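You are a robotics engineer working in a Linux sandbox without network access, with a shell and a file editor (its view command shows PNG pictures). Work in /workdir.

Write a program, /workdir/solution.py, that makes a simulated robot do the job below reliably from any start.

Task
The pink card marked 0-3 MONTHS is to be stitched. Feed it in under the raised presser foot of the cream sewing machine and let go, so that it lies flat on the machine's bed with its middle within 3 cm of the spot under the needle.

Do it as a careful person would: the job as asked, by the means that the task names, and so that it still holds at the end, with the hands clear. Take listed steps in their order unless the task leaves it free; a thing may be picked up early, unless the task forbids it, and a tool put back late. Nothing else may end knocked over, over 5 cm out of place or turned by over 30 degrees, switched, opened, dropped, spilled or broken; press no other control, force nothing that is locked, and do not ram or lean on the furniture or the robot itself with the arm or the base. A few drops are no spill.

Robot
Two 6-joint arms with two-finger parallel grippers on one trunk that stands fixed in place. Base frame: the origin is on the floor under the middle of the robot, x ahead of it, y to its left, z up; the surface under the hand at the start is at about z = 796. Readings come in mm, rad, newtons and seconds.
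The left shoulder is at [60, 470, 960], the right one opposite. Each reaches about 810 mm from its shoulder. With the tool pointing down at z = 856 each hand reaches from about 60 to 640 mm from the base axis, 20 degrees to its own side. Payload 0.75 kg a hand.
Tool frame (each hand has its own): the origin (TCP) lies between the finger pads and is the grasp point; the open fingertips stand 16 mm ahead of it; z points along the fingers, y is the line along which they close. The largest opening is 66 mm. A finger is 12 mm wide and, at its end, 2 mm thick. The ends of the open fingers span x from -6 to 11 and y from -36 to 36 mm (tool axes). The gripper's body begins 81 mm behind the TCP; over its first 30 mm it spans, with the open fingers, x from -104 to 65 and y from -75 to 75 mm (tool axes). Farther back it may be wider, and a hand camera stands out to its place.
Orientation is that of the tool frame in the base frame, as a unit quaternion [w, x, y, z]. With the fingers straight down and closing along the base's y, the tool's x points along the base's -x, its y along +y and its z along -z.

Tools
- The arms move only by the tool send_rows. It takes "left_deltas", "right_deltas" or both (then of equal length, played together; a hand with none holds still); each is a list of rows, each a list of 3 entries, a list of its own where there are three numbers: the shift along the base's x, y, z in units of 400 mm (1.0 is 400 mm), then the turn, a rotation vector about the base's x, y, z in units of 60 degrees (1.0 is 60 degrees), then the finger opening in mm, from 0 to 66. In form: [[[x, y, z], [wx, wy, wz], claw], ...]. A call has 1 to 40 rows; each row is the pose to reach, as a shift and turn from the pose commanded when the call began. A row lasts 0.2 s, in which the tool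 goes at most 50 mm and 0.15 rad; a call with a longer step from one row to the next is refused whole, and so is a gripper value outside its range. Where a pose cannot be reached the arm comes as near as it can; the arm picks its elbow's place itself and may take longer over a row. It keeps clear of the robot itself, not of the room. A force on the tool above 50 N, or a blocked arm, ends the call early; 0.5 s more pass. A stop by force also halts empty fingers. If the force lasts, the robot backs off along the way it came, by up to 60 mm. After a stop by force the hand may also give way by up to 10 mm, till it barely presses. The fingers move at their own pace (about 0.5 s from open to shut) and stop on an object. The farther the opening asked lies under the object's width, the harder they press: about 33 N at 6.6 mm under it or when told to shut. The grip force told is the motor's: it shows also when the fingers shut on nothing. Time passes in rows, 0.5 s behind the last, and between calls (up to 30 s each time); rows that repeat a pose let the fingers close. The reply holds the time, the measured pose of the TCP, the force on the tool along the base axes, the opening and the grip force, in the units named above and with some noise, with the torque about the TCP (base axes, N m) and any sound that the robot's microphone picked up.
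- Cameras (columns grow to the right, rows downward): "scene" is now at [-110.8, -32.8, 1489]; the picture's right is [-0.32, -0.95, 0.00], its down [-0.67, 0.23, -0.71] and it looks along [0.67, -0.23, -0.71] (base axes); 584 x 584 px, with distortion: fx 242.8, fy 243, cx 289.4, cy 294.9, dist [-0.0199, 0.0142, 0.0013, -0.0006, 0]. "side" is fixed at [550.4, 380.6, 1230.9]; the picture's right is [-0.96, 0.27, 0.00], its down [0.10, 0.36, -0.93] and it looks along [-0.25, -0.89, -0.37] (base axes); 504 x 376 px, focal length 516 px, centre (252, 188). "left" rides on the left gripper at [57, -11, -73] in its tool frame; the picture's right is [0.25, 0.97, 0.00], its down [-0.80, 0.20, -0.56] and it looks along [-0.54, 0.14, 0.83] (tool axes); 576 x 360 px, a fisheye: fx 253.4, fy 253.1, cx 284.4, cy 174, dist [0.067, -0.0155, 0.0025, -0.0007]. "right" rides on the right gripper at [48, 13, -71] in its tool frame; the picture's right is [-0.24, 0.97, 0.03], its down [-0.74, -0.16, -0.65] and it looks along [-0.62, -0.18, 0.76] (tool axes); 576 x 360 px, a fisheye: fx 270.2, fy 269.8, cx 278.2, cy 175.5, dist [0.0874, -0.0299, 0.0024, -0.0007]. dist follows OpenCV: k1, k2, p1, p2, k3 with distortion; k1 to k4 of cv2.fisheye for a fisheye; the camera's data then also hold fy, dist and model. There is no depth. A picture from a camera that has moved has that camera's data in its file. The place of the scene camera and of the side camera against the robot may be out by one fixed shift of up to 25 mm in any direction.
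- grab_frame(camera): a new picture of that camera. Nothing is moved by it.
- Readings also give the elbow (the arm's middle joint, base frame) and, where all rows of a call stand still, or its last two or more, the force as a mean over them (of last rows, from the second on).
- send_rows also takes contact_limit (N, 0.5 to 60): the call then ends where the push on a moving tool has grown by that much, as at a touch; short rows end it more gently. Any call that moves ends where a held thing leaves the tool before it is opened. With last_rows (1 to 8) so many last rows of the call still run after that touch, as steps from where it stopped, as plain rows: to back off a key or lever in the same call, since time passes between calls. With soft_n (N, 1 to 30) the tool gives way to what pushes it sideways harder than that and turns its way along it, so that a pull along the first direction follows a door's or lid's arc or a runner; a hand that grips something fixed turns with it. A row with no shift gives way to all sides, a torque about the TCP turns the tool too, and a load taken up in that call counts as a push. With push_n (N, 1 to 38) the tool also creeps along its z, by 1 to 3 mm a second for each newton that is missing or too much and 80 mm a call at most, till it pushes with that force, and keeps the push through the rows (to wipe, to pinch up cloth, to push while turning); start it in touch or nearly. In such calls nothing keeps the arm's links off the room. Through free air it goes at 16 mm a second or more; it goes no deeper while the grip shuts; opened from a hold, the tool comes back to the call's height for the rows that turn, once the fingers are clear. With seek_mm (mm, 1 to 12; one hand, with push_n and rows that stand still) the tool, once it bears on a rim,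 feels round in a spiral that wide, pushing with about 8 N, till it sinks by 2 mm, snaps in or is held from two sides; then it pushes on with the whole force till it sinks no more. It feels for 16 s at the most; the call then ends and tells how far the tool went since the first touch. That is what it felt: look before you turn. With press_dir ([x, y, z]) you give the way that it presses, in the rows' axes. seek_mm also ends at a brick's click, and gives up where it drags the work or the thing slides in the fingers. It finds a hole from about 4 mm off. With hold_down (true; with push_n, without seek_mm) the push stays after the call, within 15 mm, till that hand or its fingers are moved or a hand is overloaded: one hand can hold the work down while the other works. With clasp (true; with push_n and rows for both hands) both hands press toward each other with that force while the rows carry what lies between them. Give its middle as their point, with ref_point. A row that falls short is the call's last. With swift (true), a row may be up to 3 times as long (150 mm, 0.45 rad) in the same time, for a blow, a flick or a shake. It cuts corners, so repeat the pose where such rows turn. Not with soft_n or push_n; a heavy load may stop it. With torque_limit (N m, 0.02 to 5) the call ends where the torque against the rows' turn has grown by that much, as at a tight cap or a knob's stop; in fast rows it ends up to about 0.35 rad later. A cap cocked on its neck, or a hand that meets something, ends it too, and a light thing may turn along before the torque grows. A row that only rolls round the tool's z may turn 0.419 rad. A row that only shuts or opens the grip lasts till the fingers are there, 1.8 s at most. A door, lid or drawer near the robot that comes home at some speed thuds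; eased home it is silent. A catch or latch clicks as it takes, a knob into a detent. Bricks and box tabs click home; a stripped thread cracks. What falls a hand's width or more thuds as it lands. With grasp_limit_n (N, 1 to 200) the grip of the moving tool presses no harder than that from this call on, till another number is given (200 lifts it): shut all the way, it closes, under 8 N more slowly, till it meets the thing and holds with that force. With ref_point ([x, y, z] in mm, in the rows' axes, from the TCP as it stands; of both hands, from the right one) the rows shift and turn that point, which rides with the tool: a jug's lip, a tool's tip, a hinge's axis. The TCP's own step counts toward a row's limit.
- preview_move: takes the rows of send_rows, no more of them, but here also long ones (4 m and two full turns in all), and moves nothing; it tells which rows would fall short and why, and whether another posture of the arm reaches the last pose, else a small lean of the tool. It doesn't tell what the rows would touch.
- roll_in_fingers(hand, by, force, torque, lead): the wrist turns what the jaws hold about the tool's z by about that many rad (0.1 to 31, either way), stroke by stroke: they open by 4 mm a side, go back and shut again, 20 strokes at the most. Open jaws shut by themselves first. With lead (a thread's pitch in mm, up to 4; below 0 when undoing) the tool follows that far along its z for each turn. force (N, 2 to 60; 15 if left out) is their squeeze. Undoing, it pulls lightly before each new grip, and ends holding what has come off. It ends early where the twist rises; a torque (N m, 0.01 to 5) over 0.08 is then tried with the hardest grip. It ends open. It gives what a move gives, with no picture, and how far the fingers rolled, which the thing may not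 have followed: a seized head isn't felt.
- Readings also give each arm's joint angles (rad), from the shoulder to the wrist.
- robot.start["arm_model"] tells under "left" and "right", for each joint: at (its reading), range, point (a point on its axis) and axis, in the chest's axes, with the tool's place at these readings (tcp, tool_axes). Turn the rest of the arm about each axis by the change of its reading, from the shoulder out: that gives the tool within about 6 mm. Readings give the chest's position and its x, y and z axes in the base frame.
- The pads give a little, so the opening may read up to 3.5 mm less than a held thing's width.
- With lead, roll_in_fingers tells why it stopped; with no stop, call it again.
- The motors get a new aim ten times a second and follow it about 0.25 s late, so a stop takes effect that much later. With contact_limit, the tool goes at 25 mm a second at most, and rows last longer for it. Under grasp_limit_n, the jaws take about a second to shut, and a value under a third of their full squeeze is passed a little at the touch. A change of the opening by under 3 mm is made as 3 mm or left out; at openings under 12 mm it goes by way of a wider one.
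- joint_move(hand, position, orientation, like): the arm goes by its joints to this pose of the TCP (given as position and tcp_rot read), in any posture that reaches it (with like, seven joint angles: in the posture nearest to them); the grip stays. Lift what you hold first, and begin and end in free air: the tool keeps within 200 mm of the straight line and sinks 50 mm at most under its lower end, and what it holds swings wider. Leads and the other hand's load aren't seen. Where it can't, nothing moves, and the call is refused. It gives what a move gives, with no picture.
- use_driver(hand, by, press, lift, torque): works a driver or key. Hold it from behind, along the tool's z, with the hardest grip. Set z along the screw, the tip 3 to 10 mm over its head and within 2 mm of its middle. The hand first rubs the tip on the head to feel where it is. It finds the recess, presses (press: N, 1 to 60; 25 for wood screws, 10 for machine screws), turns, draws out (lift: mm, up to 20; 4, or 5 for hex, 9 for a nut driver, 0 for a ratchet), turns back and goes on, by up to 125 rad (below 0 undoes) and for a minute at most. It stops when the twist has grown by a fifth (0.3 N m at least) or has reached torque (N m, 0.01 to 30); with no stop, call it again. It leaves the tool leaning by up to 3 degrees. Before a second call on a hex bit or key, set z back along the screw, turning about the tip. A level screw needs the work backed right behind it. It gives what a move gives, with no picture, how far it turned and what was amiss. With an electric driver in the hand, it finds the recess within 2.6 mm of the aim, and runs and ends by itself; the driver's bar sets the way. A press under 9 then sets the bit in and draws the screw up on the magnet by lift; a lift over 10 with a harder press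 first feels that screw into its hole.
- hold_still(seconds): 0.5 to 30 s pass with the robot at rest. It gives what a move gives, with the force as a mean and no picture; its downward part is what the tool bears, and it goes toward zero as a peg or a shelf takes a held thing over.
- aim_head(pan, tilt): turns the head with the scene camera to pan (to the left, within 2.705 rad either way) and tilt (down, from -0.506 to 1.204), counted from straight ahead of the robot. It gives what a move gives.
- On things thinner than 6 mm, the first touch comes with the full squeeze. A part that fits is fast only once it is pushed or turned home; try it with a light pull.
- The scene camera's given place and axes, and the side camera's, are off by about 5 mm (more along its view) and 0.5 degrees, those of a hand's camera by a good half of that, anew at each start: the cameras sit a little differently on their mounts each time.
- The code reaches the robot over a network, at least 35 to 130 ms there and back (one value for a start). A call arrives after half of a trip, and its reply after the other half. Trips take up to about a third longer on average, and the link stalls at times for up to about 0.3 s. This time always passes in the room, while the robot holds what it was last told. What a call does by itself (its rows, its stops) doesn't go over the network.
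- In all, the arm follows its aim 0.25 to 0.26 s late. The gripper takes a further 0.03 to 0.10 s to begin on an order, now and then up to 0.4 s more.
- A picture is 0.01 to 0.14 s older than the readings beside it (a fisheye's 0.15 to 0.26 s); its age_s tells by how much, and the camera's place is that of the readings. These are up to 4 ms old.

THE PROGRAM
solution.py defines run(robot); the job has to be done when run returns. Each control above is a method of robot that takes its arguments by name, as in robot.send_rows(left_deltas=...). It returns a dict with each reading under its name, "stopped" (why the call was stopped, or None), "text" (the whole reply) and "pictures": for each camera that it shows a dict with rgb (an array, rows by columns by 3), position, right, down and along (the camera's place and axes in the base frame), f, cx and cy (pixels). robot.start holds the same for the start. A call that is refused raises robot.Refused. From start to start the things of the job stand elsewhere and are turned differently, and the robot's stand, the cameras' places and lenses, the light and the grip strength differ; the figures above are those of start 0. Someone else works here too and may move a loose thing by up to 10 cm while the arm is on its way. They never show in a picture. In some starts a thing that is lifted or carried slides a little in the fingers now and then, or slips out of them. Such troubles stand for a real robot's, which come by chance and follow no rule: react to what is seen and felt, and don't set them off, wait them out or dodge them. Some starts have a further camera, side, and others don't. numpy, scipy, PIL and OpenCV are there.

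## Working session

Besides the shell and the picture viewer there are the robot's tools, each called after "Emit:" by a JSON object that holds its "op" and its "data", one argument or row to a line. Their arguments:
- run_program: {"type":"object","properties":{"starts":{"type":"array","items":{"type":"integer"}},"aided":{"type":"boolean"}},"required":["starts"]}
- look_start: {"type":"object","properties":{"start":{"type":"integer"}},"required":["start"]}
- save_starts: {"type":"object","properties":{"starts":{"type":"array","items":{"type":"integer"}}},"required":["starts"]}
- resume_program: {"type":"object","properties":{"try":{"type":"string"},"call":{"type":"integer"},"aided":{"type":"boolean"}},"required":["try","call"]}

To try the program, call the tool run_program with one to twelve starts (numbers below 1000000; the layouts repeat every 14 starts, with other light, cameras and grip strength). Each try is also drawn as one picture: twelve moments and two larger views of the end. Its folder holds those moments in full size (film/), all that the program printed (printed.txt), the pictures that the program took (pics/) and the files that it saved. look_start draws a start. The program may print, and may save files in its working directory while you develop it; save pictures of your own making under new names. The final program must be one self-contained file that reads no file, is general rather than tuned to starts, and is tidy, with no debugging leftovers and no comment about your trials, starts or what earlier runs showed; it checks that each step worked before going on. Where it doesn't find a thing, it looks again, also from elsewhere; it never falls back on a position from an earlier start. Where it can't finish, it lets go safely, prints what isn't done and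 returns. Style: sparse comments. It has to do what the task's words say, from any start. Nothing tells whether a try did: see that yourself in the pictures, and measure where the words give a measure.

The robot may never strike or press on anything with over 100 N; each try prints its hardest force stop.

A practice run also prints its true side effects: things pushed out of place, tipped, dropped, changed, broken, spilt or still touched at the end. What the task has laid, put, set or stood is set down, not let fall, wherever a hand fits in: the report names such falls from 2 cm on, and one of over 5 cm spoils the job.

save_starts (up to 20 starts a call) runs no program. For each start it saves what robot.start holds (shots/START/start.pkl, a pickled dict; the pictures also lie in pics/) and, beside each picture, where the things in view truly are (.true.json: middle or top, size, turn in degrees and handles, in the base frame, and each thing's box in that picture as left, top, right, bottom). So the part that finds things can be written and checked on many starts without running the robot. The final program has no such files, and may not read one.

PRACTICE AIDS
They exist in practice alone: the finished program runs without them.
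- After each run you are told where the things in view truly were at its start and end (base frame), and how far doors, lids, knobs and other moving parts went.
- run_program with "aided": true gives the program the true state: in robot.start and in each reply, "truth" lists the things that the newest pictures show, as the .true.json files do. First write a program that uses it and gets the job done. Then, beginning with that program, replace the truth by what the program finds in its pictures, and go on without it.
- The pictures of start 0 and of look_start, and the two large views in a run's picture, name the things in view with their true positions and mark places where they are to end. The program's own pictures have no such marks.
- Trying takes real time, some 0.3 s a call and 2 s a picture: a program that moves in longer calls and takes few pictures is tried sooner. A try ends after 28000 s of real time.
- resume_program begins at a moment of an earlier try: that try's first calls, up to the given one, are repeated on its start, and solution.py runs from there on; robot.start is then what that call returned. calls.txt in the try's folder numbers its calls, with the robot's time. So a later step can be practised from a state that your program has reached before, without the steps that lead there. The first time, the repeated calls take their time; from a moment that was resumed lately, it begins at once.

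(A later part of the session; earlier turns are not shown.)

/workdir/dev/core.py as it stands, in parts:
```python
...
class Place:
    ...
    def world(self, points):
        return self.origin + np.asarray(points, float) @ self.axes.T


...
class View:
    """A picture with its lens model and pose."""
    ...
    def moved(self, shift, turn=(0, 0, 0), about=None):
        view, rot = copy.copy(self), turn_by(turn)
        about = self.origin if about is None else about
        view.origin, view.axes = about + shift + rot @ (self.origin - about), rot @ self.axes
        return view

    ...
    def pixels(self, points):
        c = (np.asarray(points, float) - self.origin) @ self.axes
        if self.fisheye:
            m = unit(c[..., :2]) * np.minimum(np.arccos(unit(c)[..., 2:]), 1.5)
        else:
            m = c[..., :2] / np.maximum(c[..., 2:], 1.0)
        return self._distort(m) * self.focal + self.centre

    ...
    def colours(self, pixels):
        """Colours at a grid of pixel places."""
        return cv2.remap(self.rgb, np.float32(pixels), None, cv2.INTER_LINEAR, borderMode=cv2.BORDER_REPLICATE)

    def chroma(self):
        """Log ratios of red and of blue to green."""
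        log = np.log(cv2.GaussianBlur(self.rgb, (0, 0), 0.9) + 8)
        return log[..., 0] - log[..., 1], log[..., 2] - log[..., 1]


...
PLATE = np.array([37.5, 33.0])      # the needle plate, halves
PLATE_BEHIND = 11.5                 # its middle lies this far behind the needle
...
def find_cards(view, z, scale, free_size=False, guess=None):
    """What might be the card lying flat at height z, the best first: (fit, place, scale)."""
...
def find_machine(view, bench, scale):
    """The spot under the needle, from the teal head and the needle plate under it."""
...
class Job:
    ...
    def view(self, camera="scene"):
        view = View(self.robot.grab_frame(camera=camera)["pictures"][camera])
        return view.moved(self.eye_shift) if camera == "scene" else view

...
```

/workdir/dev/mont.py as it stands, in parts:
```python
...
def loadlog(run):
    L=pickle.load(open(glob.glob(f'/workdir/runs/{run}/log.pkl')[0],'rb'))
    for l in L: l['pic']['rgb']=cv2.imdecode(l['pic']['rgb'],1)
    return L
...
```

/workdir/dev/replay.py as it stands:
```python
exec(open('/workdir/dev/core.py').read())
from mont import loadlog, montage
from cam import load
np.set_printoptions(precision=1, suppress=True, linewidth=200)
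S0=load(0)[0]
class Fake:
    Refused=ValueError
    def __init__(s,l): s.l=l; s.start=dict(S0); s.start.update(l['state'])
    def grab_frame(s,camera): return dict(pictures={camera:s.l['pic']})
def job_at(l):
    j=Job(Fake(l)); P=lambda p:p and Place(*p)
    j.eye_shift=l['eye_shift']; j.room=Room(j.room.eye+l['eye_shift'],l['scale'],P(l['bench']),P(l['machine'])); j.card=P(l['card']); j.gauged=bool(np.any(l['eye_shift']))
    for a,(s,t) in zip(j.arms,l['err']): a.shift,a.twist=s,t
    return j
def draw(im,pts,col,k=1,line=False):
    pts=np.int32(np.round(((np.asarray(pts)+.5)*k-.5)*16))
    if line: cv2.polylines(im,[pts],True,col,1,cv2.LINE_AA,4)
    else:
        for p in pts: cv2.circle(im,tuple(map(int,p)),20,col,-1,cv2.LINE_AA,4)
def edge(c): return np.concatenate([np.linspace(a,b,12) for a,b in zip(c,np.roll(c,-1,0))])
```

Emit:
{"op": "run_program", "data": {
  "starts": [42,44,54,43,46,47,48,50],
  "aided": true
}}

```text
start 42: the program ran to its end; ended at 169 s after 105 calls; force stops 0; side effects: none; picture: runs/024_start42/film.png
truly, at the start (base frame, mm): store card middle [335.0, -176.0, 797.0], turned 177.0 degrees; sewing machine bed top [500.0, -446.0, 861.0], turned -93.0 degrees; sewing machine sew button middle [461.0, -491.0, 1003.0], slid to -0.0 (shut 0.0, open 3.0); blue bib middle [432.0, 346.0, 797.0], its own corners [[500.0, 411.0, 797.0], [381.0, 420.0, 797.0], [367.0, 283.0, 797.0], [486.0, 275.0, 798.0]], 100% lying open; sewing machine foot lever middle [488.0, -380.0, 982.0], turned to 0.1 degrees (shut 0.0, open 50.0); yarn winder crank middle [589.0, 373.0, 852.0], turned to -0.0 degrees (shut 0.0, open 360.0); hook rail first hook middle [458.0, 795.0, 1021.0], turned to 0.0 degrees (shut 0.0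, open 42.0); yarn winder cone middle [679.0, 394.0, 881.0], turned to -0.0 degrees (shut 0.0, open 360.0); sewing machine presser foot middle [512.0, -428.0, 903.0], slid to 0.0 (shut 0.0, open 21.0); sewing machine stitch dial middle [423.0, -658.0, 945.0], turned to 0.0 degrees (shut 0.0, open 120.0); sewing machine middle [505.0, -539.0, 942.0], turned -93.0 degrees; hook rail third hook middle [581.0, 789.0, 1021.0], turned to 0.0 degrees (shut 0.0, open 42.0); denim patch middle [423.0, 160.0, 797.0], its own corners [[486.0, 212.0, 797.0], [376.0, 219.0, 801.0], [362.0, 110.0, 797.0], [473.0, 103.0, 797.0]], 100% lying open; hook rail middle hook middle [642.0, 787.0, 1021.0], turned to 0.0 degrees (shut 0.0, open 42.0); bag strap middle [671.0, 222.0, 798.0], turned 177.0 degrees
truly, at the end (base frame, mm): store card middle [496.0, -415.0, 862.0], turned 65.0 degrees; sewing machine bed top [500.0, -446.0, 861.0], turned -93.0 degrees; sewing machine stitch dial middle [423.0, -658.0, 945.0], turned to 0.0 degrees (shut 0.0, open 120.0); hook rail first hook middle [458.0, 795.0, 1021.0], turned to 0.0 degrees (shut 0.0, open 42.0); sewing machine sew button middle [461.0, -491.0, 1003.0], slid to -0.0 (shut 0.0, open 3.0); sewing machine hand wheel middle [496.0, -728.0, 996.0], turned to 0.0 degrees (shut 0.0, open 360.0); sewing machine middle [505.0, -539.0, 942.0], turned -93.0 degrees; sewing machine foot lever middle [488.0, -380.0, 982.0], turned to 0.1 degrees (shut 0.0, open 50.0); hook rail third hook middle [581.0, 789.0, 1021.0], turned to 0.0 degrees (shut 0.0, open 42.0); sewing machine power switch middle [411.0, -684.0, 822.0], slid to -0.0 (shut 0.0, open 13.0)
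truly, parts that move: sewing machine sew button slides from 0 (shut) to 3 (open) mm: -0 at the start, -0 to -0 on the way, -0 at the end; sewing machine foot lever turns from 0 (shut) to 50 (open) degrees: 0.1 at the start, 0.1 to 0.1 on the way, 0.1 at the end; yarn winder crank turns from 0 (shut) to 360 (open) degrees: -0 at the start, -0 to -0 on the way, -0 at the end; hook rail first hook turns from 0 (shut) to 42 (open) degrees: 0 at the start, 0 to 0 on the way, 0 at the end; yarn winder cone turns from 0 (shut) to 360 (open) degrees: -0 at the start, -0 to -0 on the way, -0 at the end; sewing machine presser foot slides from 0 (shut) to 21 (open) mm: 0 at the start, 0 to 0 on the way, 0 at the end; sewing machine stitch dial turns from 0 (shut) to 120 (open) degrees: 0 at the start, 0 to 0 on the way, 0 at the end; hook rail third hook turns from 0 (shut) to 42 (open) degrees: 0 at the start, 0 to 0 on the way, 0 at the end
slide slide take_and_feed Done: the card lies on the bed, its middle 12 mm from the needle.

start 44: the program ran to its end; ended at 137 s after 78 calls; force stops 0; side effects: none; picture: runs/024_start44/film.png
truly, at the start (base frame, mm): store card middle [517.0, -226.0, 807.0], turned 173.0 degrees; sewing machine bed top [490.0, -482.0, 871.0], turned -97.0 degrees; sewing machine foot lever middle [483.0, -415.0, 992.0], turned to 0.1 degrees (shut 0.0, open 50.0); sewing machine sew button middle [448.0, -524.0, 1013.0], slid to -0.0 (shut 0.0, open 3.0); sewing machine presser foot middle [504.0, -465.0, 912.0], slid to 0.0 (shut 0.0, open 21.0); blue bib middle [481.0, 314.0, 806.0], its own corners [[553.0, 375.0, 806.0], [435.0, 392.0, 806.0], [411.0, 256.0, 806.0], [530.0, 239.0, 807.0]], 100% lying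 open; sewing machine middle [488.0, -576.0, 951.0], turned -97.0 degrees; hook rail second hook middle [597.0, 723.0, 1017.0], turned to 42.0 degrees (shut 0.0, open 42.0); hook rail first hook middle [540.0, 762.0, 1031.0], turned to 0.0 degrees (shut 0.0, open 42.0); yarn winder crank middle [640.0, 330.0, 861.0], turned to -0.0 degrees (shut 0.0, open 360.0); sewing machine stitch dial middle [398.0, -689.0, 955.0], turned to 0.0 degrees (shut 0.0, open 120.0); fabric shaver power switch middle [594.0, -179.0, 885.0], slid to -0.0 (shut 0.0, open 13.0); hook rail third hook middle [662.0, 747.0, 1031.0], turned to 0.0 degrees (shut 0.0, open 42.0); fabric shaver middle [615.0, -193.0, 868.0], turned -124.0 degrees; yarn winder cone middle [732.0, 344.0, 891.0], turned to -0.0 degrees (shut 0.0, open 360.0); hook rail middle hook middle [723.0, 739.0, 1031.0], turned to 0.0 degrees (shut 0.0, open 42.0)
truly, at the end (base frame, mm): store card middle [485.0, -455.0, 872.0], turned 65.0 degrees; sewing machine bed top [490.0, -482.0, 871.0], turned -97.0 degrees; sewing machine sew button middle [448.0, -524.0, 1013.0], slid to -0.0 (shut 0.0, open 3.0); sewing machine stitch dial middle [398.0, -689.0, 955.0], turned to 0.0 degrees (shut 0.0, open 120.0); sewing machine hand wheel middle [465.0, -764.0, 1006.0], turned to -0.0 degrees (shut 0.0, open 360.0); hook rail first hook middle [540.0, 762.0, 1031.0], turned to 0.0 degrees (shut 0.0, open 42.0); sewing machine middle [488.0, -576.0, 951.0], turned -97.0 degrees; sewing machine foot lever middle [483.0, -415.0, 992.0], turned to 0.1 degrees (shut 0.0, open 50.0); hook rail second hook middle [597.0, 723.0, 1017.0], turned to 42.0 degrees (shut 0.0, open 42.0); sewing machine power switch middle [384.0, -714.0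, 832.0], slid to -0.0 (shut 0.0, open 13.0)
truly, parts that move: sewing machine foot lever turns from 0 (shut) to 50 (open) degrees: 0.1 at the start, 0.1 to 0.1 on the way, 0.1 at the end; sewing machine sew button slides from 0 (shut) to 3 (open) mm: -0 at the start, -0 to -0 on the way, -0 at the end; sewing machine presser foot slides from 0 (shut) to 21 (open) mm: 0 at the start, 0 to 0 on the way, 0 at the end; hook rail second hook turns from 0 (shut) to 42 (open) degrees: 42 at the start, 42 to 42 on the way, 42 at the end; hook rail first hook turns from 0 (shut) to 42 (open) degrees: 0 at the start, 0 to 0 on the way, 0 at the end; yarn winder crank turns from 0 (shut) to 360 (open) degrees: -0 at the start, -0 to -0 on the way, -0 at the end; sewing machine stitch dial turns from 0 (shut) to 120 (open) degrees: 0 at the start, 0 to 0 on the way, 0 at the end; fabric shaver power switch slides from 0 (shut) to 13 (open) mm: -0 at the start, -0 to -0 on the way, -0 at the end
slide take_and_feed Done: the card lies on the bed, its middle 9 mm from the needle.

start 54: the program ran to its end; ended at 205 s after 128 calls; force stops 0; side effects: none; picture: runs/024_start54/film.png
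truly, at the start (base frame, mm): store card middle [354.0, -24.0, 833.0], turned -178.0 degrees; sewing machine bed top [538.0, -216.0, 898.0], turned -88.0 degrees; sewing machine sew button middle [503.0, -265.0, 1044.0], slid to -0.0 (shut 0.0, open 3.0); sewing machine foot lever middle [520.0, -149.0, 1023.0], turned to 0.1 degrees (shut 0.0, open 50.0); sewing machine needle bar middle [536.0, -197.0, 965.0], slid to 1.0 (shut 0.0, open 26.0); sewing machine stitch dial middle [479.0, -441.0, 985.0], turned to 0.0 degrees (shut 0.0, open 120.0); sewing machine presser foot middle [549.0, -196.0, 941.0], slid to 0.0 (shut 0.0, open 22.0); sewing machine middle [552.0, -311.0, 981.0], turned -88.0 degrees; bobbin middle [571.0, 151.0, 837.0], turned 139.0 degrees; fabric shaver power switch middle [652.0, 66.0, 913.0], slid to -0.0 (shut 0.0, open 13.0); bobbin middle [626.0, 126.0, 837.0], turned -127.0 degrees; sewing machine hand wheel middle [559.0, -506.0, 1037.0], turned to -0.0 degrees (shut 0.0, open 360.0); sewing machine power switch middle [469.0, -468.0, 858.0], slid to -0.0 (shut 0.0, open 13.0); denim patch middle [406.0, 399.0, 833.0], its own corners [[465.0, 458.0, 832.0], [351.0, 455.0, 836.0], [348.0, 342.0, 832.0], [461.0, 345.0, 832.0]], 100% lying open; fabric shaver middle [675.0, 54.0, 896.0], turned -118.0 degrees; belt punch lever middle [644.0, 316.0, 1055.0], turned to -0.0 degrees (shut 0.0, open 32.0)
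truly, at the end (base frame, mm): store card middle [535.0, -192.0, 900.0], turned 128.0 degrees; sewing machine bed top [538.0, -216.0, 898.0], turned -88.0 degrees; sewing machine stitch dial middle [479.0, -441.0, 985.0], turned to 0.0 degrees (shut 0.0, open 120.0); sewing machine hand wheel middle [559.0, -506.0, 1037.0], turned to 0.0 degrees (shut 0.0, open 360.0); blue bib middle [398.0, 591.0, 832.0], its own corners [[462.0, 664.0, 832.0], [339.0, 662.0, 832.0], [337.0, 521.0, 832.0], [460.0, 523.0, 833.0]], 100% lying open
truly, parts that move: sewing machine sew button slides from 0 (shut) to 3 (open) mm: -0 at the start, -0 to -0 on the way, -0 at the end; sewing machine foot lever turns from 0 (shut) to 50 (open) degrees: 0.1 at the start, 0.1 to 0.1 on the way, 0.1 at the end; sewing machine needle bar slides from 0 (shut) to 26 (open) mm: 1 at the start, 1 to 1.3 on the way, 1.3 at the end; sewing machine stitch dial turns from 0 (shut) to 120 (open) degrees: 0 at the start, 0 to 0 on the way, 0 at the end; sewing machine presser foot slides from 0 (shut) to 22 (open) mm: 0 at the start, 0 to 0 on the way, 0 at the end; fabric shaver power switch slides from 0 (shut) to 13 (open) mm: -0 at the start, -0 to -0 on the way, -0 at the end; sewing machine hand wheel turns from 0 (shut) to 360 (open) degrees: -0 at the start, -0 to -0 on the way, 0 at the end; sewing machine power switch slides from 0 (shut) to 13 (open) mm: -0 at the start, -0 to -0 on the way, -0 at the end
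slide Setback: the card did not follow the finger. slide slide take_and_feed Done: the card lies on the bed, its middle 5 mm from the needle.

start 43: the program ran to its end; ended at 226 s after 115 calls; force stops 0; side effects: none; picture: runs/024_start43/film.png
truly, at the start (base frame, mm): store card middle [760.0, -286.0, 840.0], turned 175.0 degrees; sewing machine bed top [803.0, -512.0, 907.0], turned -95.0 degrees
truly, at the end (base frame, mm): store card middle [800.0, -481.0, 908.0], turned 139.0 degrees; sewing machine bed top [803.0, -512.0, 907.0], turned -95.0 degrees; thermostat dial middle [601.0, 794.0, 1256.0], turned to 120.0 degrees (shut 0.0, open 240.0)
truly, parts that move: thermostat dial turns from 0 (shut) to 240 (open) degrees: 120 at the start, 120 to 120 on the way, 120 at the end; sewing machine foot lever turns from 0 (shut) to 50 (open) degrees: 0.1 at the start, 0.1 to 0.1 on the way, 0.1 at the end; sewing machine presser foot slides from 0 (shut) to 22 (open) mm: 0 at the start, 0 to 0 on the way, 0 at the end; sewing machine sew button slides from 0 (shut) to 3 (open) mm: -0 at the start, -0 to -0 on the way, -0 at the end; fabric shaver power switch slides from 0 (shut) to 14 (open) mm: -0 at the start, -0 to -0 on the way, -0 at the end; sewing machine stitch dial turns from 0 (shut) to 120 (open) degrees: 0 at the start, 0 to 0 on the way, 0 at the end; sewing machine power switch slides from 0 (shut) to 14 (open) mm: -0 at the start, -0 to -0 on the way, -0 at the end; sewing machine needle bar slides from 0 (shut) to 26 (open) mm: 1 at the start, 1 to 1.3 on the way, 1.3 at the end
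Setback: the head's and the hand's pictures do not agree. Setback: the head's and the hand's pictures do not agree. slide slide take_and_feed slide Setback: no hand can slide the card from where it lies. Done: the card lies on the bed, its middle 14 mm from the needle.

start 46: the program ran to its end; ended at 154 s after 83 calls; force stops 0; side effects: none; picture: runs/024_start46/film.png
truly, at the start (base frame, mm): store card middle [458.0, 41.0, 804.0], turned -175.0 degrees; sewing machine bed top [584.0, -266.0, 868.0], turned -85.0 degrees; sewing machine sew button middle [553.0, -315.0, 1009.0], slid to -0.0 (shut 0.0, open 3.0); sewing machine foot lever middle [564.0, -202.0, 988.0], turned to 0.1 degrees (shut 0.0, open 50.0); sewing machine needle bar middle [581.0, -248.0, 932.0], slid to 1.0 (shut 0.0, open 25.0); sewing machine presser foot middle [594.0, -246.0, 909.0], slid to 0.0 (shut 0.0, open 21.0); sewing machine middle [602.0, -357.0, 948.0], turned -85.0 degrees; sewing machine stitch dial middle [537.0, -486.0, 951.0], turned to 0.0 degrees (shut 0.0, open 120.0); denim patch middle [427.0, 322.0, 804.0], its own corners [[482.0, 382.0, 804.0], [372.0, 374.0, 807.0], [374.0, 265.0, 804.0], [484.0, 273.0, 804.0]], 100% lying open; fabric shaver power switch middle [633.0, -24.0, 881.0], slid to -0.0 (shut 0.0, open 13.0); sewing machine power switch middle [529.0, -513.0, 829.0], slid to -0.0 (shut 0.0, open 13.0); bobbin middle [602.0, 120.0, 808.0], turned -156.0 degrees; bobbin middle [611.0, 75.0, 808.0], turned -151.0 degrees; belt punch lever middle [662.0, 253.0, 1019.0], turned to -0.0 degrees (shut 0.0, open 32.0); fabric shaver middle [652.0, -7.0, 865.0], turned -49.0 degrees
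truly, at the end (base frame, mm): store card middle [582.0, -242.0, 869.0], turned 140.0 degrees; sewing machine bed top [585.0, -266.0, 868.0], turned -85.0 degrees; sewing machine stitch dial middle [537.0, -486.0, 951.0], turned to 0.0 degrees (shut 0.0, open 120.0)
truly, parts that move: sewing machine sew button slides from 0 (shut) to 3 (open) mm: -0 at the start, -0 to -0 on the way, -0 at the end; sewing machine foot lever turns from 0 (shut) to 50 (open) degrees: 0.1 at the start, 0.1 to 0.1 on the way, 0.1 at the end; sewing machine needle bar slides from 0 (shut) to 25 (open) mm: 1 at the start, 1 to 1.2 on the way, 1.2 at the end; sewing machine presser foot slides from 0 (shut) to 21 (open) mm: 0 at the start, 0 to 0 on the way, 0 at the end; sewing machine stitch dial turns from 0 (shut) to 120 (open) degrees: 0 at the start, 0 to 0 on the way, 0 at the end; fabric shaver power switch slides from 0 (shut) to 13 (open) mm: -0 at the start, -0 to -0 on the way, -0 at the end; sewing machine power switch slides from 0 (shut) to 13 (open) mm: -0 at the start, -0 to -0 on the way, -0 at the end; belt punch lever turns from 0 (shut) to 32 (open) degrees: -0 at the start, -0 to -0 on the way, -0 at the end
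slide take_and_feed Done: the card lies on the bed, its middle 6 mm from the needle.

start 47: the program ran to its end; ended at 138 s after 78 calls; force stops 0; side effects: none; picture: runs/024_start47/film.png
truly, at the start (base frame, mm): store card middle [493.0, 132.0, 891.0], turned -174.0 degrees; sewing machine bed top [626.0, -103.0, 962.0], turned -84.0 degrees; sewing machine sew button middle [592.0, -160.0, 1120.0], slid to -0.0 (shut 0.0, open 3.0); sewing machine foot lever middle [602.0, -32.0, 1097.0], turned to 0.1 degrees (shut 0.0, open 50.0); sewing machine needle bar middle [622.0, -83.0, 1035.0], slid to 1.0 (shut 0.0, open 28.0); sewing machine presser foot middle [637.0, -81.0, 1009.0], slid to 0.0 (shut 0.0, open 24.0); sewing machine stitch dial middle [579.0, -351.0, 1056.0], turned to 0.0 degrees (shut 0.0, open 120.0); sewing machine middle [648.0, -206.0, 1052.0], turned -84.0 degrees
truly, at the end (base frame, mm): store card middle [620.0, -78.0, 964.0], turned 173.0 degrees; sewing machine bed top [626.0, -103.0, 962.0], turned -84.0 degrees; denim patch middle [436.0, 551.0, 891.0], its own corners [[496.0, 620.0, 891.0], [374.0, 608.0, 895.0], [378.0, 486.0, 891.0], [501.0, 497.0, 891.0]], 100% lying open
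truly, parts that move: sewing machine sew button slides from 0 (shut) to 3 (open) mm: -0 at the start, -0 to -0 on the way, -0 at the end; sewing machine foot lever turns from 0 (shut) to 50 (open) degrees: 0.1 at the start, 0.1 to 0.1 on the way, 0.1 at the end; sewing machine needle bar slides from 0 (shut) to 28 (open) mm: 1 at the start, 1 to 1.2 on the way, 1.2 at the end; sewing machine presser foot slides from 0 (shut) to 24 (open) mm: 0 at the start, 0 to 0 on the way, 0 at the end; sewing machine stitch dial turns from 0 (shut) to 120 (open) degrees: 0 at the start, 0 to 0 on the way, 0 at the end; fabric shaver power switch slides from 0 (shut) to 15 (open) mm: -0 at the start, -0 to -0 on the way, -0 at the end; sewing machine power switch slides from 0 (shut) to 15 (open) mm: -0 at the start, -0 to -0 on the way, -0 at the end; belt punch ram slides from 0 (shut) to 39 (open) mm: -0 at the start, -0 to -0 on the way, -0 at the end
slide take_and_feed Done: the card lies on the bed, its middle 5 mm from the needle.

start 48: the program ran to its end; ended at 136 s after 81 calls; force stops 0; side effects: none; picture: runs/024_start48/film.png
truly, at the start (base frame, mm): store card middle [375.0, -5.0, 920.0], turned -179.0 degrees; sewing machine bed top [497.0, -168.0, 994.0], turned -89.0 degrees; sewing machine sew button middle [456.0, -223.0, 1158.0], slid to -0.0 (shut 0.0, open 3.0); sewing machine foot lever middle [479.0, -92.0, 1134.0], turned to 0.1 degrees (shut 0.0, open 50.0); sewing machine needle bar middle [495.0, -146.0, 1069.0], slid to 1.0 (shut 0.0, open 29.0); sewing machine presser foot middle [510.0, -146.0, 1042.0], slid to 0.0 (shut 0.0, open 25.0); sewing machine middle [510.0, -275.0, 1087.0], turned -89.0 degrees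; sewing machine stitch dial middle [425.0, -420.0, 1091.0], turned to 0.0 degrees (shut 0.0, open 120.0); fabric shaver power switch middle [584.0, 155.0, 1010.0], slid to -0.0 (shut 0.0, open 15.0); sewing machine power switch middle [413.0, -450.0, 949.0], slid to -0.0 (shut 0.0, open 15.0); sewing machine hand wheel middle [514.0, -495.0, 1150.0], turned to -0.0 degrees (shut 0.0, open 360.0); fabric shaver middle [611.0, 144.0, 991.0], turned -112.0 degrees; bobbin middle [565.0, 263.0, 925.0], turned 167.0 degrees
truly, at the end (base frame, mm): store card middle [494.0, -143.0, 995.0], turned 156.0 degrees; sewing machine bed top [497.0, -168.0, 994.0], turned -89.0 degrees; sewing machine stitch dial middle [425.0, -420.0, 1091.0], turned to 0.0 degrees (shut 0.0, open 120.0); sewing machine hand wheel middle [514.0, -495.0, 1150.0], turned to -0.0 degrees (shut 0.0, open 360.0); denim patch middle [363.0, 528.0, 920.0], its own corners [[431.0, 593.0, 919.0], [303.0, 592.0, 924.0], [296.0, 465.0, 919.0], [424.0, 466.0, 919.0]], 100% lying open; blue bib middle [359.0, 744.0, 919.0], its own corners [[432.0, 824.0, 919.0], [294.0, 825.0, 919.0], [288.0, 666.0, 919.0], [426.0, 665.0, 920.0]], 100% lying open; sewing machine power switch middle [413.0, -450.0, 949.0], slid to -0.0 (shut 0.0, open 15.0); snap press lever middle [650.0, -672.0, 1170.0], turned to -0.0 degrees (shut 0.0, open 32.0)
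truly, parts that move: sewing machine sew button slides from 0 (shut) to 3 (open) mm: -0 at the start, -0 to -0 on the way, -0 at the end; sewing machine foot lever turns from 0 (shut) to 50 (open) degrees: 0.1 at the start, 0.1 to 0.1 on the way, 0.1 at the end; sewing machine needle bar slides from 0 (shut) to 29 (open) mm: 1 at the start, 1 to 1.3 on the way, 1.3 at the end; sewing machine presser foot slides from 0 (shut) to 25 (open) mm: 0 at the start, 0 to 0 on the way, 0 at the end; sewing machine stitch dial turns from 0 (shut) to 120 (open) degrees: 0 at the start, 0 to 0 on the way, 0 at the end; fabric shaver power switch slides from 0 (shut) to 15 (open) mm: -0 at the start, -0 to -0 on the way, -0 at the end; sewing machine power switch slides from 0 (shut) to 15 (open) mm: -0 at the start, -0 to -0 on the way, -0 at the end; sewing machine hand wheel turns from 0 (shut) to 360 (open) degrees: -0 at the start, -0 to -0 on the way, -0 at the end
slide take_and_feed Done: the card lies on the bed, its middle 3 mm from the needle.

start 50: the program ran to its end; ended at 627 s after 376 calls; force stops 1, the hardest at 50 N; side effects: none; picture: runs/024_start50/film.png
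truly, at the start (base frame, mm): store card middle [348.0, -34.0, 801.0], turned -179.0 degrees; sewing machine bed top [520.0, -256.0, 865.0], turned -89.0 degrees; sewing machine sew button middle [484.0, -303.0, 1006.0], slid to -0.0 (shut 0.0, open 3.0); blue bib middle [405.0, 529.0, 801.0], its own corners [[468.0, 598.0, 801.0], [349.0, 599.0, 801.0], [344.0, 462.0, 801.0], [463.0, 461.0, 802.0]], 100% lying open; sewing machine stitch dial middle [456.0, -473.0, 949.0], turned to 0.0 degrees (shut 0.0, open 120.0); yarn winder crank middle [560.0, 565.0, 856.0], turned to -0.0 degrees (shut 0.0, open 360.0); denim patch middle [407.0, 343.0, 801.0], its own corners [[466.0, 399.0, 801.0], [356.0, 399.0, 805.0], [350.0, 289.0, 801.0], [460.0, 289.0, 801.0]], 100% lying open; sewing machine foot lever middle [504.0, -191.0, 986.0], turned to 0.1 degrees (shut 0.0, open 50.0); sewing machine middle [530.0, -349.0, 945.0], turned -89.0 degrees; sewing machine presser foot middle [531.0, -238.0, 906.0], slid to 0.0 (shut 0.0, open 21.0); yarn winder cone middle [648.0, 591.0, 885.0], turned to -0.0 degrees (shut 0.0, open 360.0); belt punch lever middle [636.0, 256.0, 1016.0], turned to -0.0 degrees (shut 0.0, open 32.0); sewing machine power switch middle [446.0, -499.0, 826.0], slid to -0.0 (shut 0.0, open 13.0); bag strap middle [651.0, 419.0, 802.0], turned -179.0 degrees; belt punch ram middle [664.0, 256.0, 937.0], slid to -0.0 (shut 0.0, open 35.0); bag strap middle [651.0, 377.0, 802.0], turned -179.0 degrees
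truly, at the end (base frame, mm): store card middle [507.0, -233.0, 866.0], turned 110.0 degrees; sewing machine bed top [520.0, -256.0, 865.0], turned -89.0 degrees; sewing machine hand wheel middle [533.0, -538.0, 1000.0], turned to -0.0 degrees (shut 0.0, open 360.0); sewing machine stitch dial middle [456.0, -473.0, 949.0], turned to 0.0 degrees (shut 0.0, open 120.0); hook rail first hook middle [404.0, 978.0, 1025.0], turned to 0.0 degrees (shut 0.0, open 42.0)
truly, parts that move: sewing machine sew button slides from 0 (shut) to 3 (open) mm: -0 at the start, -0 to -0 on the way, -0 at the end; sewing machine stitch dial turns from 0 (shut) to 120 (open) degrees: 0 at the start, 0 to 0 on the way, 0 at the end; yarn winder crank turns from 0 (shut) to 360 (open) degrees: -0 at the start, -0 to -0 on the way, -0 at the end; sewing machine foot lever turns from 0 (shut) to 50 (open) degrees: 0.1 at the start, 0.1 to 0.1 on the way, 0.1 at the end; sewing machine presser foot slides from 0 (shut) to 21 (open) mm: 0 at the start, 0 to 0 on the way, 0 at the end; yarn winder cone turns from 0 (shut) to 360 (open) degrees: -0 at the start, -0 to -0 on the way, -0 at the end; belt punch lever turns from 0 (shut) to 32 (open) degrees: -0 at the start, -0 to -0 on the way, -0 at the end; sewing machine power switch slides from 0 (shut) to 13 (open) mm: -0 at the start, -0 to -0 on the way, -0 at the end
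slide slide take_and_feed Setback: a move was stopped: stopped in row 2 (right hand): the force on the tool passed its limit at 50 N (the readings are from after the stop); the commanded pose is now the measured one. slide Setback: the card has been moved. slide Setback: the card has been moved. slide Setback: the card has been moved. slide slide Setback: the card did not follow the finger. slide slide take_and_feed Setback: the card has been moved. take_and_feed Setback: the card has been moved. take_and_feed Setback: the card has been moved. take_and_feed Done: the card lies on the bed, its middle 12 mm from the needle.
```

```bash
cd /workdir/dev; python slides.py '024*50'; python feeds.py '024*'; awk '/> take/{n++} n==1' ../runs/024_start50/trace.txt | sed -n '12,34p' | cut -c1-200; grep plan_take ../runs/024_start50/trace.txt | sed -n 3p | cut -c1-200; grep -B2 "has been moved" ../runs/024_start50/trace.txt | grep -v Setb| cut -c1-150
```

```text
50 r face [56 73  0] goal [-36   0   0] plan [-36   0   0] got [-25   2  -2] in 31 h 5.7
50 r edge [58 58  0] goal [-11   0   0] plan [-12   1   0] got [-9  0  2] in 22 h 4.0
50 - ['Setback: the card has been moved.']
50 r face [10 58  0] goal [-61 239  86] plan [-44 167  -4] got [ 14  37 -72] in 141 h 4.6 the card has been moved.
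50 r face [-10  58   0] goal [-80 174  -3] plan [-63 114  88] got [0 0 0] in 145 h 4.8 the card has been moved.
50 r face [-10  50   0] goal [-61 198  90] plan [-43 138   1] got [-53 172   9] in 73 h 4.0
50 r edge [51 58  0] goal [-8 40 81] plan [-15  75  23] got [-35  24  52] in 38 h 5.9 the card did not follow the finger.
50 r edge [76 58  0] goal [27  0 29] plan [17 28 18] got [18 31 22] in 56 h 3.6
50 r face [57 66  0] goal [-36  -1   0] plan [-31  -1   0] got [-27   2   0] in 28 h 4.0
024_start42 p33 [ 13. -36. -59.] [ 17. -36. -65.] [ 13. -38. -63.] 1.9T 1.9T plate 0.67 dz 3 feed [-53.  22.] off [-4. -1.  0.]
024_start43 p10 [ 40.  -3. -24.] [ 37.  -1. -25.] [ 30.  -4. -28.] 2.0T 2.0T plate 0.60 dz 2 feed [-14.  22.] off [109. -20.   0.]
024_start44 p26 [ 23. -31. -57.] [ 18. -33. -61.] [ 22. -32. -58.] 2.0T 2.0T plate 0.60 dz 0 feed [-57.  22.] off [-5. -1. -2.]
024_start46 p20 [ 46. -18. -46.] [ 47. -17. -45.] [ 43. -17. -45.] 1.5T 1.5T plate 0.56 dz 3 feed [ 5. 28.] off [-0. -1.  1.]
024_start47 p10 [ 41. -11. -26.] [ 37.  -6. -26.] [ 35.  -8. -27.] 2.2T 2.2T plate 0.67 dz 0 feed [16. 28.] off [ 2. -3.  4.]
024_start48 p15 [ 40. -19. -39.] [ 39. -21. -39.] [ 36. -19. -40.] 2.3T 2.3T plate 0.68 dz 3 feed [11. 22.] off [-3. -4.  5.]
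024_start50 p33 [ 22. -30. -71.] [ 28. -33. -78.] [ 28. -32. -77.] 1.7T 1.7T plate 0.60 dz 1 feed [11. 22.] off [-105.   -1.  -23.]
024_start50 - ['Setback: the card has been moved.'] []
024_start50 - ['Setback: the card has been moved.'] []
024_start50 - ['Setback: the card has been moved.'] []
024_start50 p33 [ 25. -36. -77.] [ 28. -40. -80.] [ 26. -40. -79.] 1.7T 1.7T plate 0.59 dz 5 feed [ 1. 22.] off [-11.   3.   7.]
024_start54 p20 [ 23. -31. -63.] [ 25. -36. -66.] [ 20. -34. -66.] 2.0T 2.0T plate 0.65 dz 2 feed [12. 22.] off [-3.  1.  1.]
   #69 t116.3 r back_out n4 [-0. -0. 32.] miss [-0.4 -0.1 -8.2] at [ 469.6 -241.6  892.1] w 0.0 F [ -2.  -2. -11.] 
   #70 t117.7 r back_out n4 [-53.4 -10.1  25.4] miss [0.2 0.7 0.8] at [ 416.4 -251.   918.3] w 0.0 F [10.  8. -7.] 
  gauge_at_machine 0.8s ([-4.2 -2.3 -3.4] R[ 165.8  -88.4 -165.6])
   #71 t122.0 r travel n18 [-133.3  159.    -9. ] miss [-1.3 -2.2  0.5] at [281.8 -94.2 909.8] w 65.9 F [ -0.  -1. -11.] 
   #72 pic right [14] ([315.0, -32.0, 801.0], 180.0, 0)
  gauge_on_card 7 O([-5.2 -3.5 -1.8  1.5 -0.9  1.6] sc0.95 [1.  1.  0.8 1. ])
   #73 pic scene [15] ([315.0, -32.0, 801.0], 180.0, 0)
  see_card 1.0s (O([-0.3 -0.2  0.2  0. ] sc1.00 [1. 1. 1. 1.]) P([317.9 -35.1 793.1] -0.4))
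   #74 t125.1 r follow n6 [ -9.3   8.2 -75.8] miss [1.6 0.8 2.1] at [274.1 -85.2 836.1] w 65.9 F [-5. -9.  7.] 
   #75 t126.1 r reach n2 [  1.    6.8 -21.1] miss [-1.   0.2 -0.8] at [274.1 -78.2 814.2] w 65.9 F [ -5. -10.   8.] 
   #76 pic scene [16] ([315.0, -32.0, 801.0], 180.0, 0)
  see_card 0.8s (O([-0.3  2.4  0.6  0. ] sc0.95 [1.  1.  0.8 1. ]) P([317.7 -35.1 793.1] -0.3))
   #77 t128.5 r reach n5 [14.9 39.5 -2.2] miss [ 0.4 -0.1 -0.8] at [289.4 -38.8 811.2] w 65.9 F [ -6. -11.   6.] 
   #78 pic scene [17] ([315.0, -32.0, 801.0], 180.0, 0)
  see_card 1.3s (O([-0.2 -0.7 -0.8  0. ] sc0.50 [0.5 1.  0.5 0. ]) P([317.5 -35.8 793.1] -1.0))
   #79 t133.6 r trace n15 [ 0.2  2.  35.2] miss [ 1.  -0.4 -2.5] at [290.6 -37.2 843.9] w 1.8 F [ -1.  -4. -12.] 
   #80 t135.4 r follow n6 [34.   0.9 51.1] miss [-0.3 -0.2  1.9] at [324.3 -36.5 896.9] w 1.7 F [2. 4. 6.] 
   #81 pic right [18] ([360.0, -8.0, 895.0], 173.0, 11)
  holds 1.7 True
   #82 pic scene [19] ([360.0, -8.0, 896.0], 173.0, 11)
  find_held 0.1s P([ 27.7 -33.2   0. ] -78.2)
   #83 t138.8 r reach n13 [  67.1 -192.6   -0.3] miss [-1.3  2.3  0.5] at [ 390.1 -226.8  897.1] w 1.7 F [-6. -8.  8.] 
   #84 pic right [20] ([429.0, -249.0, 896.0], 114.0, 10)
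  plan_take 3.0s {card=P([317.7 -35.1 793.1] -0.2) yaw=70.800 held=P([ 22.5 -29.8   0. ] -71.0) scoop=([283.7 -42.3 810.2] R[70.8 33.  90. ]) joints=[ 0.9  0.1  2.4 -0.7 -0.4  2.1] feed={card=P([ 524.
   #96 pic scene [24] ([415.0, -253.0, 801.0], 91.0, 0)
  see_card 1.6s (O([-5.1  0.4  2.9 -0. ] sc0.55 [0.3 0.3 1.  0.6]) P([ 510.6 -337.2  857.4] -23.5))
--
   #114 pic scene [28] ([417.0, -252.0, 801.0], 91.0, 0)
  see_card 1.3s (O([ 0.3 16.4 15.6 -0. ] sc0.70 [0.4 0.8 1.  0.8]) P([ 439.2 -218.7  793.1] 22.5))
--
   #133 pic scene [32] ([418.0, -251.0, 801.0], 91.0, 0)
  see_card 1.1s (O([ 2.7  1.6 -2.7 -0. ] sc0.77 [1.  1.  0.3 0.8]) P([ 444.  -229.3  793.1] 3.4))
--
   #253 pic scene [58] ([321.0, -21.0, 801.0], 174.0, 0)
  see_card 1.1s (O([-2.6  0.1 -2.4 -0. ] sc0.60 [0.3 0.5 0.7 1. ]) P([215.2   8.8 793.1] 70.3))
--
   #289 pic scene [64] ([321.0, -21.0, 801.0], 174.0, 0)
  see_card 1.1s (O([-3.   6.  -5.1 -0. ] sc0.59 [0.3 0.6 0.9 1. ]) P([216.   12.7 793.1] 72.9))
--
   #325 pic scene [70] ([321.0, -21.0, 801.0], 174.0, 0)
  see_card 1.1s (O([-2.2  4.1 -2.3 -0. ] sc0.55 [0.4 0.6 0.6 0.8]) P([220.2  10.2 793.1] 74.9))
```

```bash
cd /workdir/dev; grep -v " t[0-9]" ../runs/024_start43/trace.txt | head -40 | cut -c1-170
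```

```text
> step ()
   #6 pic scene [0] ([760.0, -286.0, 840.0], 175.0, 0)
  find_bench 1.1s P([ 614.9 -284.4  809.6] -5.2)
  find_machine 0.0s P([ 839.3 -516.   875.5] -5.7)
  find_posts 0.0s ()
  plan_look 0.0s (right [ 0.2  0.6  1.1 -0.   0.9  0. ])
   #8 pic right [1] ([760.0, -286.0, 840.0], 175.0, 0)
  gauge_on_card 3 O([ 34.3 -17.  -34.    3.6   1.8  -2.9] sc1.00 [1. 1. 1. 1.])
   #9 pic scene [2] ([760.0, -286.0, 840.0], 175.0, 0)
  see_card 0.4s (O([ 0.   0.5 -0.1 -0. ] sc1.00 [1. 1. 1. 1.]) P([ 793.2 -300.2  810.8] -4.5))
  reconcile 0.0s ([-6.2  8.1  6.4] 833.369 1.022)
  find_bench 1.3s P([ 591.5 -270.6  832.2] -5.2)
  find_machine 0.0s None
Setback: the head's and the hand's pictures do not agree.
> step ()
   #12 pic scene [3] ([760.0, -286.0, 840.0], 175.0, 0)
  find_bench 1.3s P([ 616.2 -284.2  811.4] -5.2)
  find_machine 0.0s P([ 841.2 -515.7  877.4] -5.3)
  find_posts 0.0s ()
  plan_look 0.0s (right [ 0.2  0.6  1.1  0.   0.9 -0. ])
   #14 pic right [4] ([760.0, -286.0, 840.0], 175.0, 0)
  gauge_on_card 4 O([ 35.4 -16.9 -32.    3.6   1.8  -2.8] sc1.00 [1. 1. 1. 1.])
   #15 pic scene [5] ([760.0, -286.0, 840.0], 175.0, 0)
  see_card 0.4s (O([ 0.1  0.5  0.8 -0. ] sc1.00 [1. 1. 1. 1.]) P([ 794.9 -300.1  812.6] -5.1))
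  reconcile 0.0s ([-6.9  8.3  5.1] 834.030 1.023)
  find_bench 1.2s P([ 592.1 -270.5  832.8] -5.2)
  find_machine 0.0s None
Setback: the head's and the hand's pictures do not agree.
> step ()
   #18 pic scene [6] ([760.0, -286.0, 840.0], 175.0, 0)
  find_bench 1.1s P([ 615.7 -284.6  808.9] -5.2)
  find_machine 0.0s P([ 840.7 -516.6  874.7] -5.3)
  find_posts 0.0s ()
  plan_look 0.0s (right [ 0.2  0.5  1.6  0.   0.3 -0. ])
   #20 pic right [7] ([760.0, -286.0, 840.0], 175.0, 0)
  gauge_on_card 4 O([ 35.3 -23.6 -34.1   3.5   1.7  -3.4] sc0.97 [0.9 1.  1.  1. ])
   #21 pic scene [8] ([760.0, -286.0, 840.0], 175.0, 0)
  see_card 0.3s (O([-0.2  0.9  0.5  0. ] sc1.00 [1. 1. 1. 1.]) P([ 793.9 -300.7  810.1] -4.5))
  reconcile 0.0s ([-5.5 12.5  6. ] 833.263 1.021)
  find_bench 1.1s P([ 592.  -265.3  832.1] -5.4)
```

```bash
cd /workdir/dev; awk '/> take/{n++} n==1' ../runs/024_start50/trace.txt | sed -n '35,54p' | cut -c1-220; python mont.py 024_start50 4 21z 22z 24z 28z 32z 58z 58 27; sed -n '1,3p' ../runs/024_start43/calls.txt; grep -A22 refeed ../runs/024_start43/trace.txt | grep -v " t[0-9]" | cut -c1-170
```

```text
  holds 1.7 True
   #85 pic scene [21] ([429.0, -249.0, 896.0], 114.0, 10)
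  find_held 0.1s P([ 27.7 -32.3   0. ] -76.8)
  refeed (5.852 {card=P([ 525.1 -235.6  856.2] -66.1) yaw=10 tip=[ 491.9 -208.9  856.2] shed=([ 477.4 -211.7  879.4] R[10.7 22.  90. ]) joints=[ 0.9  0.2  2.5  0.8 -1.1  1.3]})
   #86 t139.9 r reach n1 [ 0.5  0.3 -8.5] miss [ 1.2 -1.2  1.7] at [ 391.8 -227.7  890.3] w 1.7 F [-5. -8.  8.] 
   #87 t142.5 r reach n10 [ 89.   18.2 -11.7] miss [-0.5 -1.6 -0.2] at [ 480.3 -211.1  878.4] w 1.7 F [-10.  -8.   6.] 
   #88 t143.3 r trace n5 [2.2 1.9 9.9] miss [-1.4 -0.7 -7.8] at [ 481.1 -209.9  880.5] w 9.2 F [-1. -1.  0.] stopped in row 2 (right hand): the force on the tool passed its limit at 50 N (the readings are from after the 
Setback: a move was stopped: stopped in row 2 (right hand): the force on the tool passed its limit at 50 N (the readings are from after the stop); the commanded pose is now the measured one.
> step ()
   #89 t145.2 r back_out n6 [-90.2 -17.   10. ] miss [ -3.8  -2.3 -13.8] at [ 387.1 -229.2  876.7] w 9.2 F [  8.   8. -13.] 
   #90 t148.6 r travel n13 [-9.4 -1.3 87.3] miss [-0.2  0.4  2.2] at [ 377.5 -230.1  966.2] w 65.9 F [ -3.   3. -10.] 
   #91 joint_move [0.45, -0.34, 0.0, 2.35, 0.4, 0.24, 0.75]
   #92 t153.9 r travel n17 [-164.3 -344.7  230.9] miss [ 0.3 -0.7  2. ] at [ 230.8 -629.3 1228.6] w 65.9 F [ -4.   7. -15.] 
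   #93 pic scene [22] ([415.0, -253.0, 801.0], 91.0, 0)
  see_card 0.9s (O([-2.2  0.1  0.   0. ] sc1.00 [1. 1. 1. 1.]) P([ 421.8 -256.5  793.1] -89.1))
  find_posts 0.0s (P([691.   -7.1 791.9] 0.8))
  plan_take 5.0s {card=P([315.6 -18.  793.1] 0.8) yaw=70.800 held=P([ 21.9 -28.    0. ] -70.0) scoop=([283.5 -25.2 809.6] R[70.8 33.  90. ]) joints=[ 1.   0.1  2.3 -0.7 -0.4  2.1] feed={card=P([ 517.  -226.8  856.2] -69.
> slide (P([360.6 -17.4 793.1] 0.8))
  plan_slide 1.1s {arm=right joints=[ 0.8 -0.   2.4 -0.8  0.4  1.3] press=([ 409.2 -268.3  813.7] R[10.5 58.   0. ]) width=0 stroke=[-61.3 239.2   0. ] end=P([379.  -89.4 793.1] -89.1) on_face=True}
   #94 t166.3 r travel n23 [ 123.7  360.3 -348.6] miss [ 0.2  2.1 -0.4] at [ 354.7 -266.9  879.6] w 65.9 F [2. 2. 8.] 
1 1.8 s send_rows
2 4.6 s send_rows
3 8.5 s send_rows
  refeed (9.990 {card=P([ 806.8 -480.6  899.2] -42.1) yaw=-10 tip=[ 778.4 -468.7  899.2] shed=([ 764.2 -465.   922.4] R[-14.4  22.   90. ]) joints=[ 0.2  0.6  1.6  0.8 -0
> step ()
   #112 joint_move [-0.08, 0.22, 0.0, 1.46, 1.69, 0.17, -0.46]
   #114 pic scene [28] ([800.0, -481.0, 908.0], 139.0, 0)
  see_card 0.4s (O([-3.6  3.5 -1.8  0. ] sc1.00 [1. 1. 1. 1.]) P([ 907.6 -527.   833.3] -42.0))
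  find_posts 0.0s ()
  plan_take 13.9s {card=P([ 590.2 -497.   833.3] -42.0) yaw=-25.400 held=P([35.1  1.1  0. ] -16.6) scoop=([ 548.9 -478.6  853.5] R[-25.4  10.   90. ]) joints=[ 0.4  0.4  
> slide (P([ 590.2 -497.   833.3] -42.0))
  plan_slide 0.4s None
Setback: no hand can slide the card from where it lies.
> step ()
   #115 pic scene [29] ([800.0, -481.0, 908.0], 139.0, 0)
  see_card 0.4s (O([ 2.2  2.  -0.6 -0. ] sc1.00 [1. 1. 1. 1.]) P([ 804.5 -476.2  900.4] -43.3))
  find_posts 0.0s ()
Done: the card lies on the bed, its middle 14 mm from the needle.
```

View /workdir/m1.png

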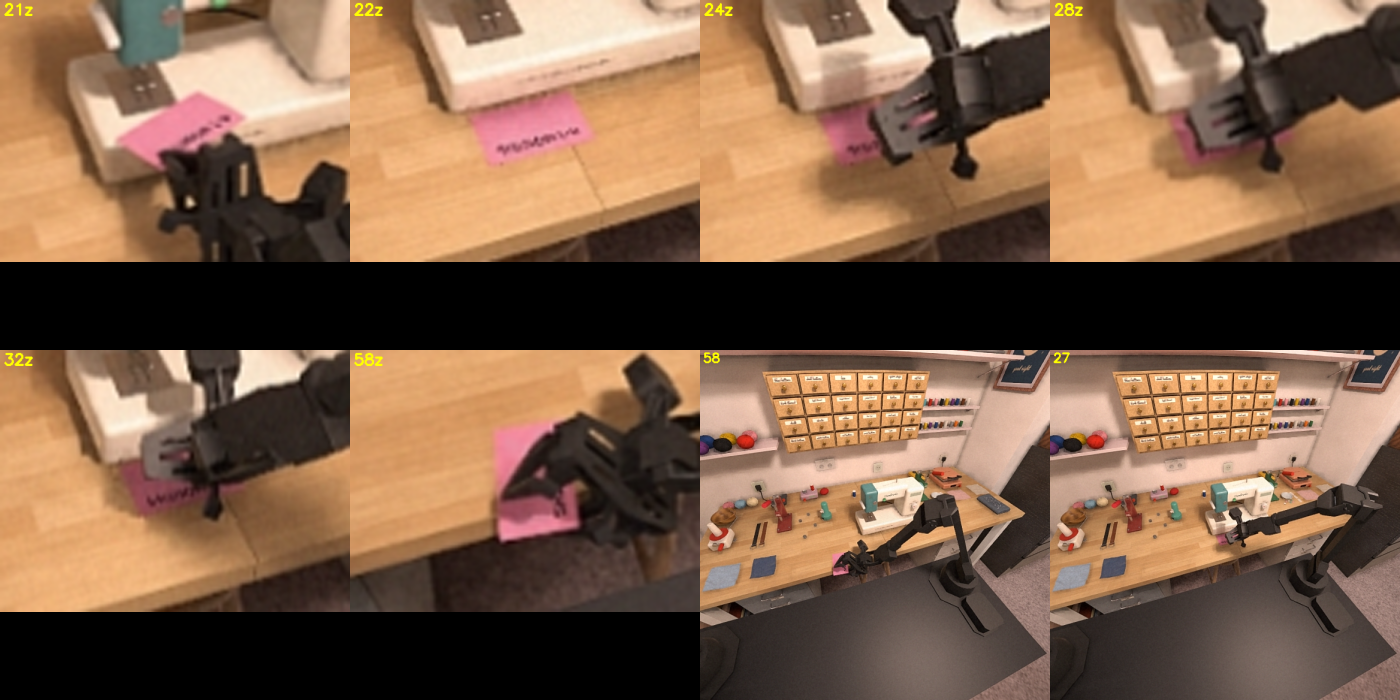

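```bash
cd /workdir/dev; cat > t_mach.py <<'EOF'
exec(open('replay.py').read())
import sys,glob
fp=find_plate;pis=plate_in_sight;rec=[]
def find_plate(*a):
    r=fp(*a);rec.append('c%.2f'%r[0]);return r
def plate_in_sight(view, machine, scale):
    ring = np.array([p for p in itertools.product((-1, -0.5, 0, 0.5), (-1, -0.5, 0, 0.5, 1)) if max(map(abs, p)) == 1])
    inner, outer = (view.colours(view.pixels(machine.world(
        np.c_[ring * (PLATE + d) + [PLATE_BEHIND, 0], np.zeros(len(ring))] * scale))[None])[0].mean(-1) for d in (-8, 9))
    r=np.sort(inner/(outer+1)); rec.append('r%.2f-%.2f'%(r[2],r[-3])); return pis(view,machine,scale)
for run in sorted(r for a in sys.argv[1:] for r in glob.glob('/workdir/runs/'+a)):
    run=run.split('/')[-1];L=loadlog(run);l=L[0];e=L[-1];j=job_at(e);v=View(l['pic']).moved(e['eye_shift']);rec.clear()
    m=find_machine(v,j.room.bench,j.room.scale)
    red,blue=v.chroma(); c=find_cards(v,j.room.bench.origin[2]+1.2,j.room.scale)[0][1]; p=v.pixels(c.origin).round().astype(int)
    print(run,m is not None,*rec,'tint %.2f %.2f'%(red[p[1],p[0]],blue[p[1],p[0]]))
EOF
python t_mach.py '024*' '023*'
```

```text
023_start10 True c0.90 r0.39-0.43 tint 0.43 0.03
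023_start11 True c0.82 r0.41-0.54 tint 0.38 0.13
023_start13 True c0.82 r0.47-0.50 tint 0.33 0.04
023_start3 True c0.85 r0.43-0.44 tint 0.33 0.07
023_start7 True c0.89 r0.39-0.45 tint 0.37 0.05
023_start9 True c0.84 r0.41-0.46 tint 0.40 0.14
024_start42 True c0.88 r0.45-0.51 tint 0.44 0.01
024_start43 False tint 0.49 0.04
024_start44 True c0.87 r0.45-0.54 tint 0.38 0.05
024_start46 True c0.93 r0.40-0.43 tint 0.40 0.10
024_start47 True c0.87 r0.40-0.43 tint 0.47 0.03
024_start48 True c0.84 r0.44-0.47 tint 0.37 0.08
024_start50 True c0.88 r0.43-0.45 tint 0.49 0.12
024_start54 True c0.90 r0.39-0.43 tint 0.46 0.04
```

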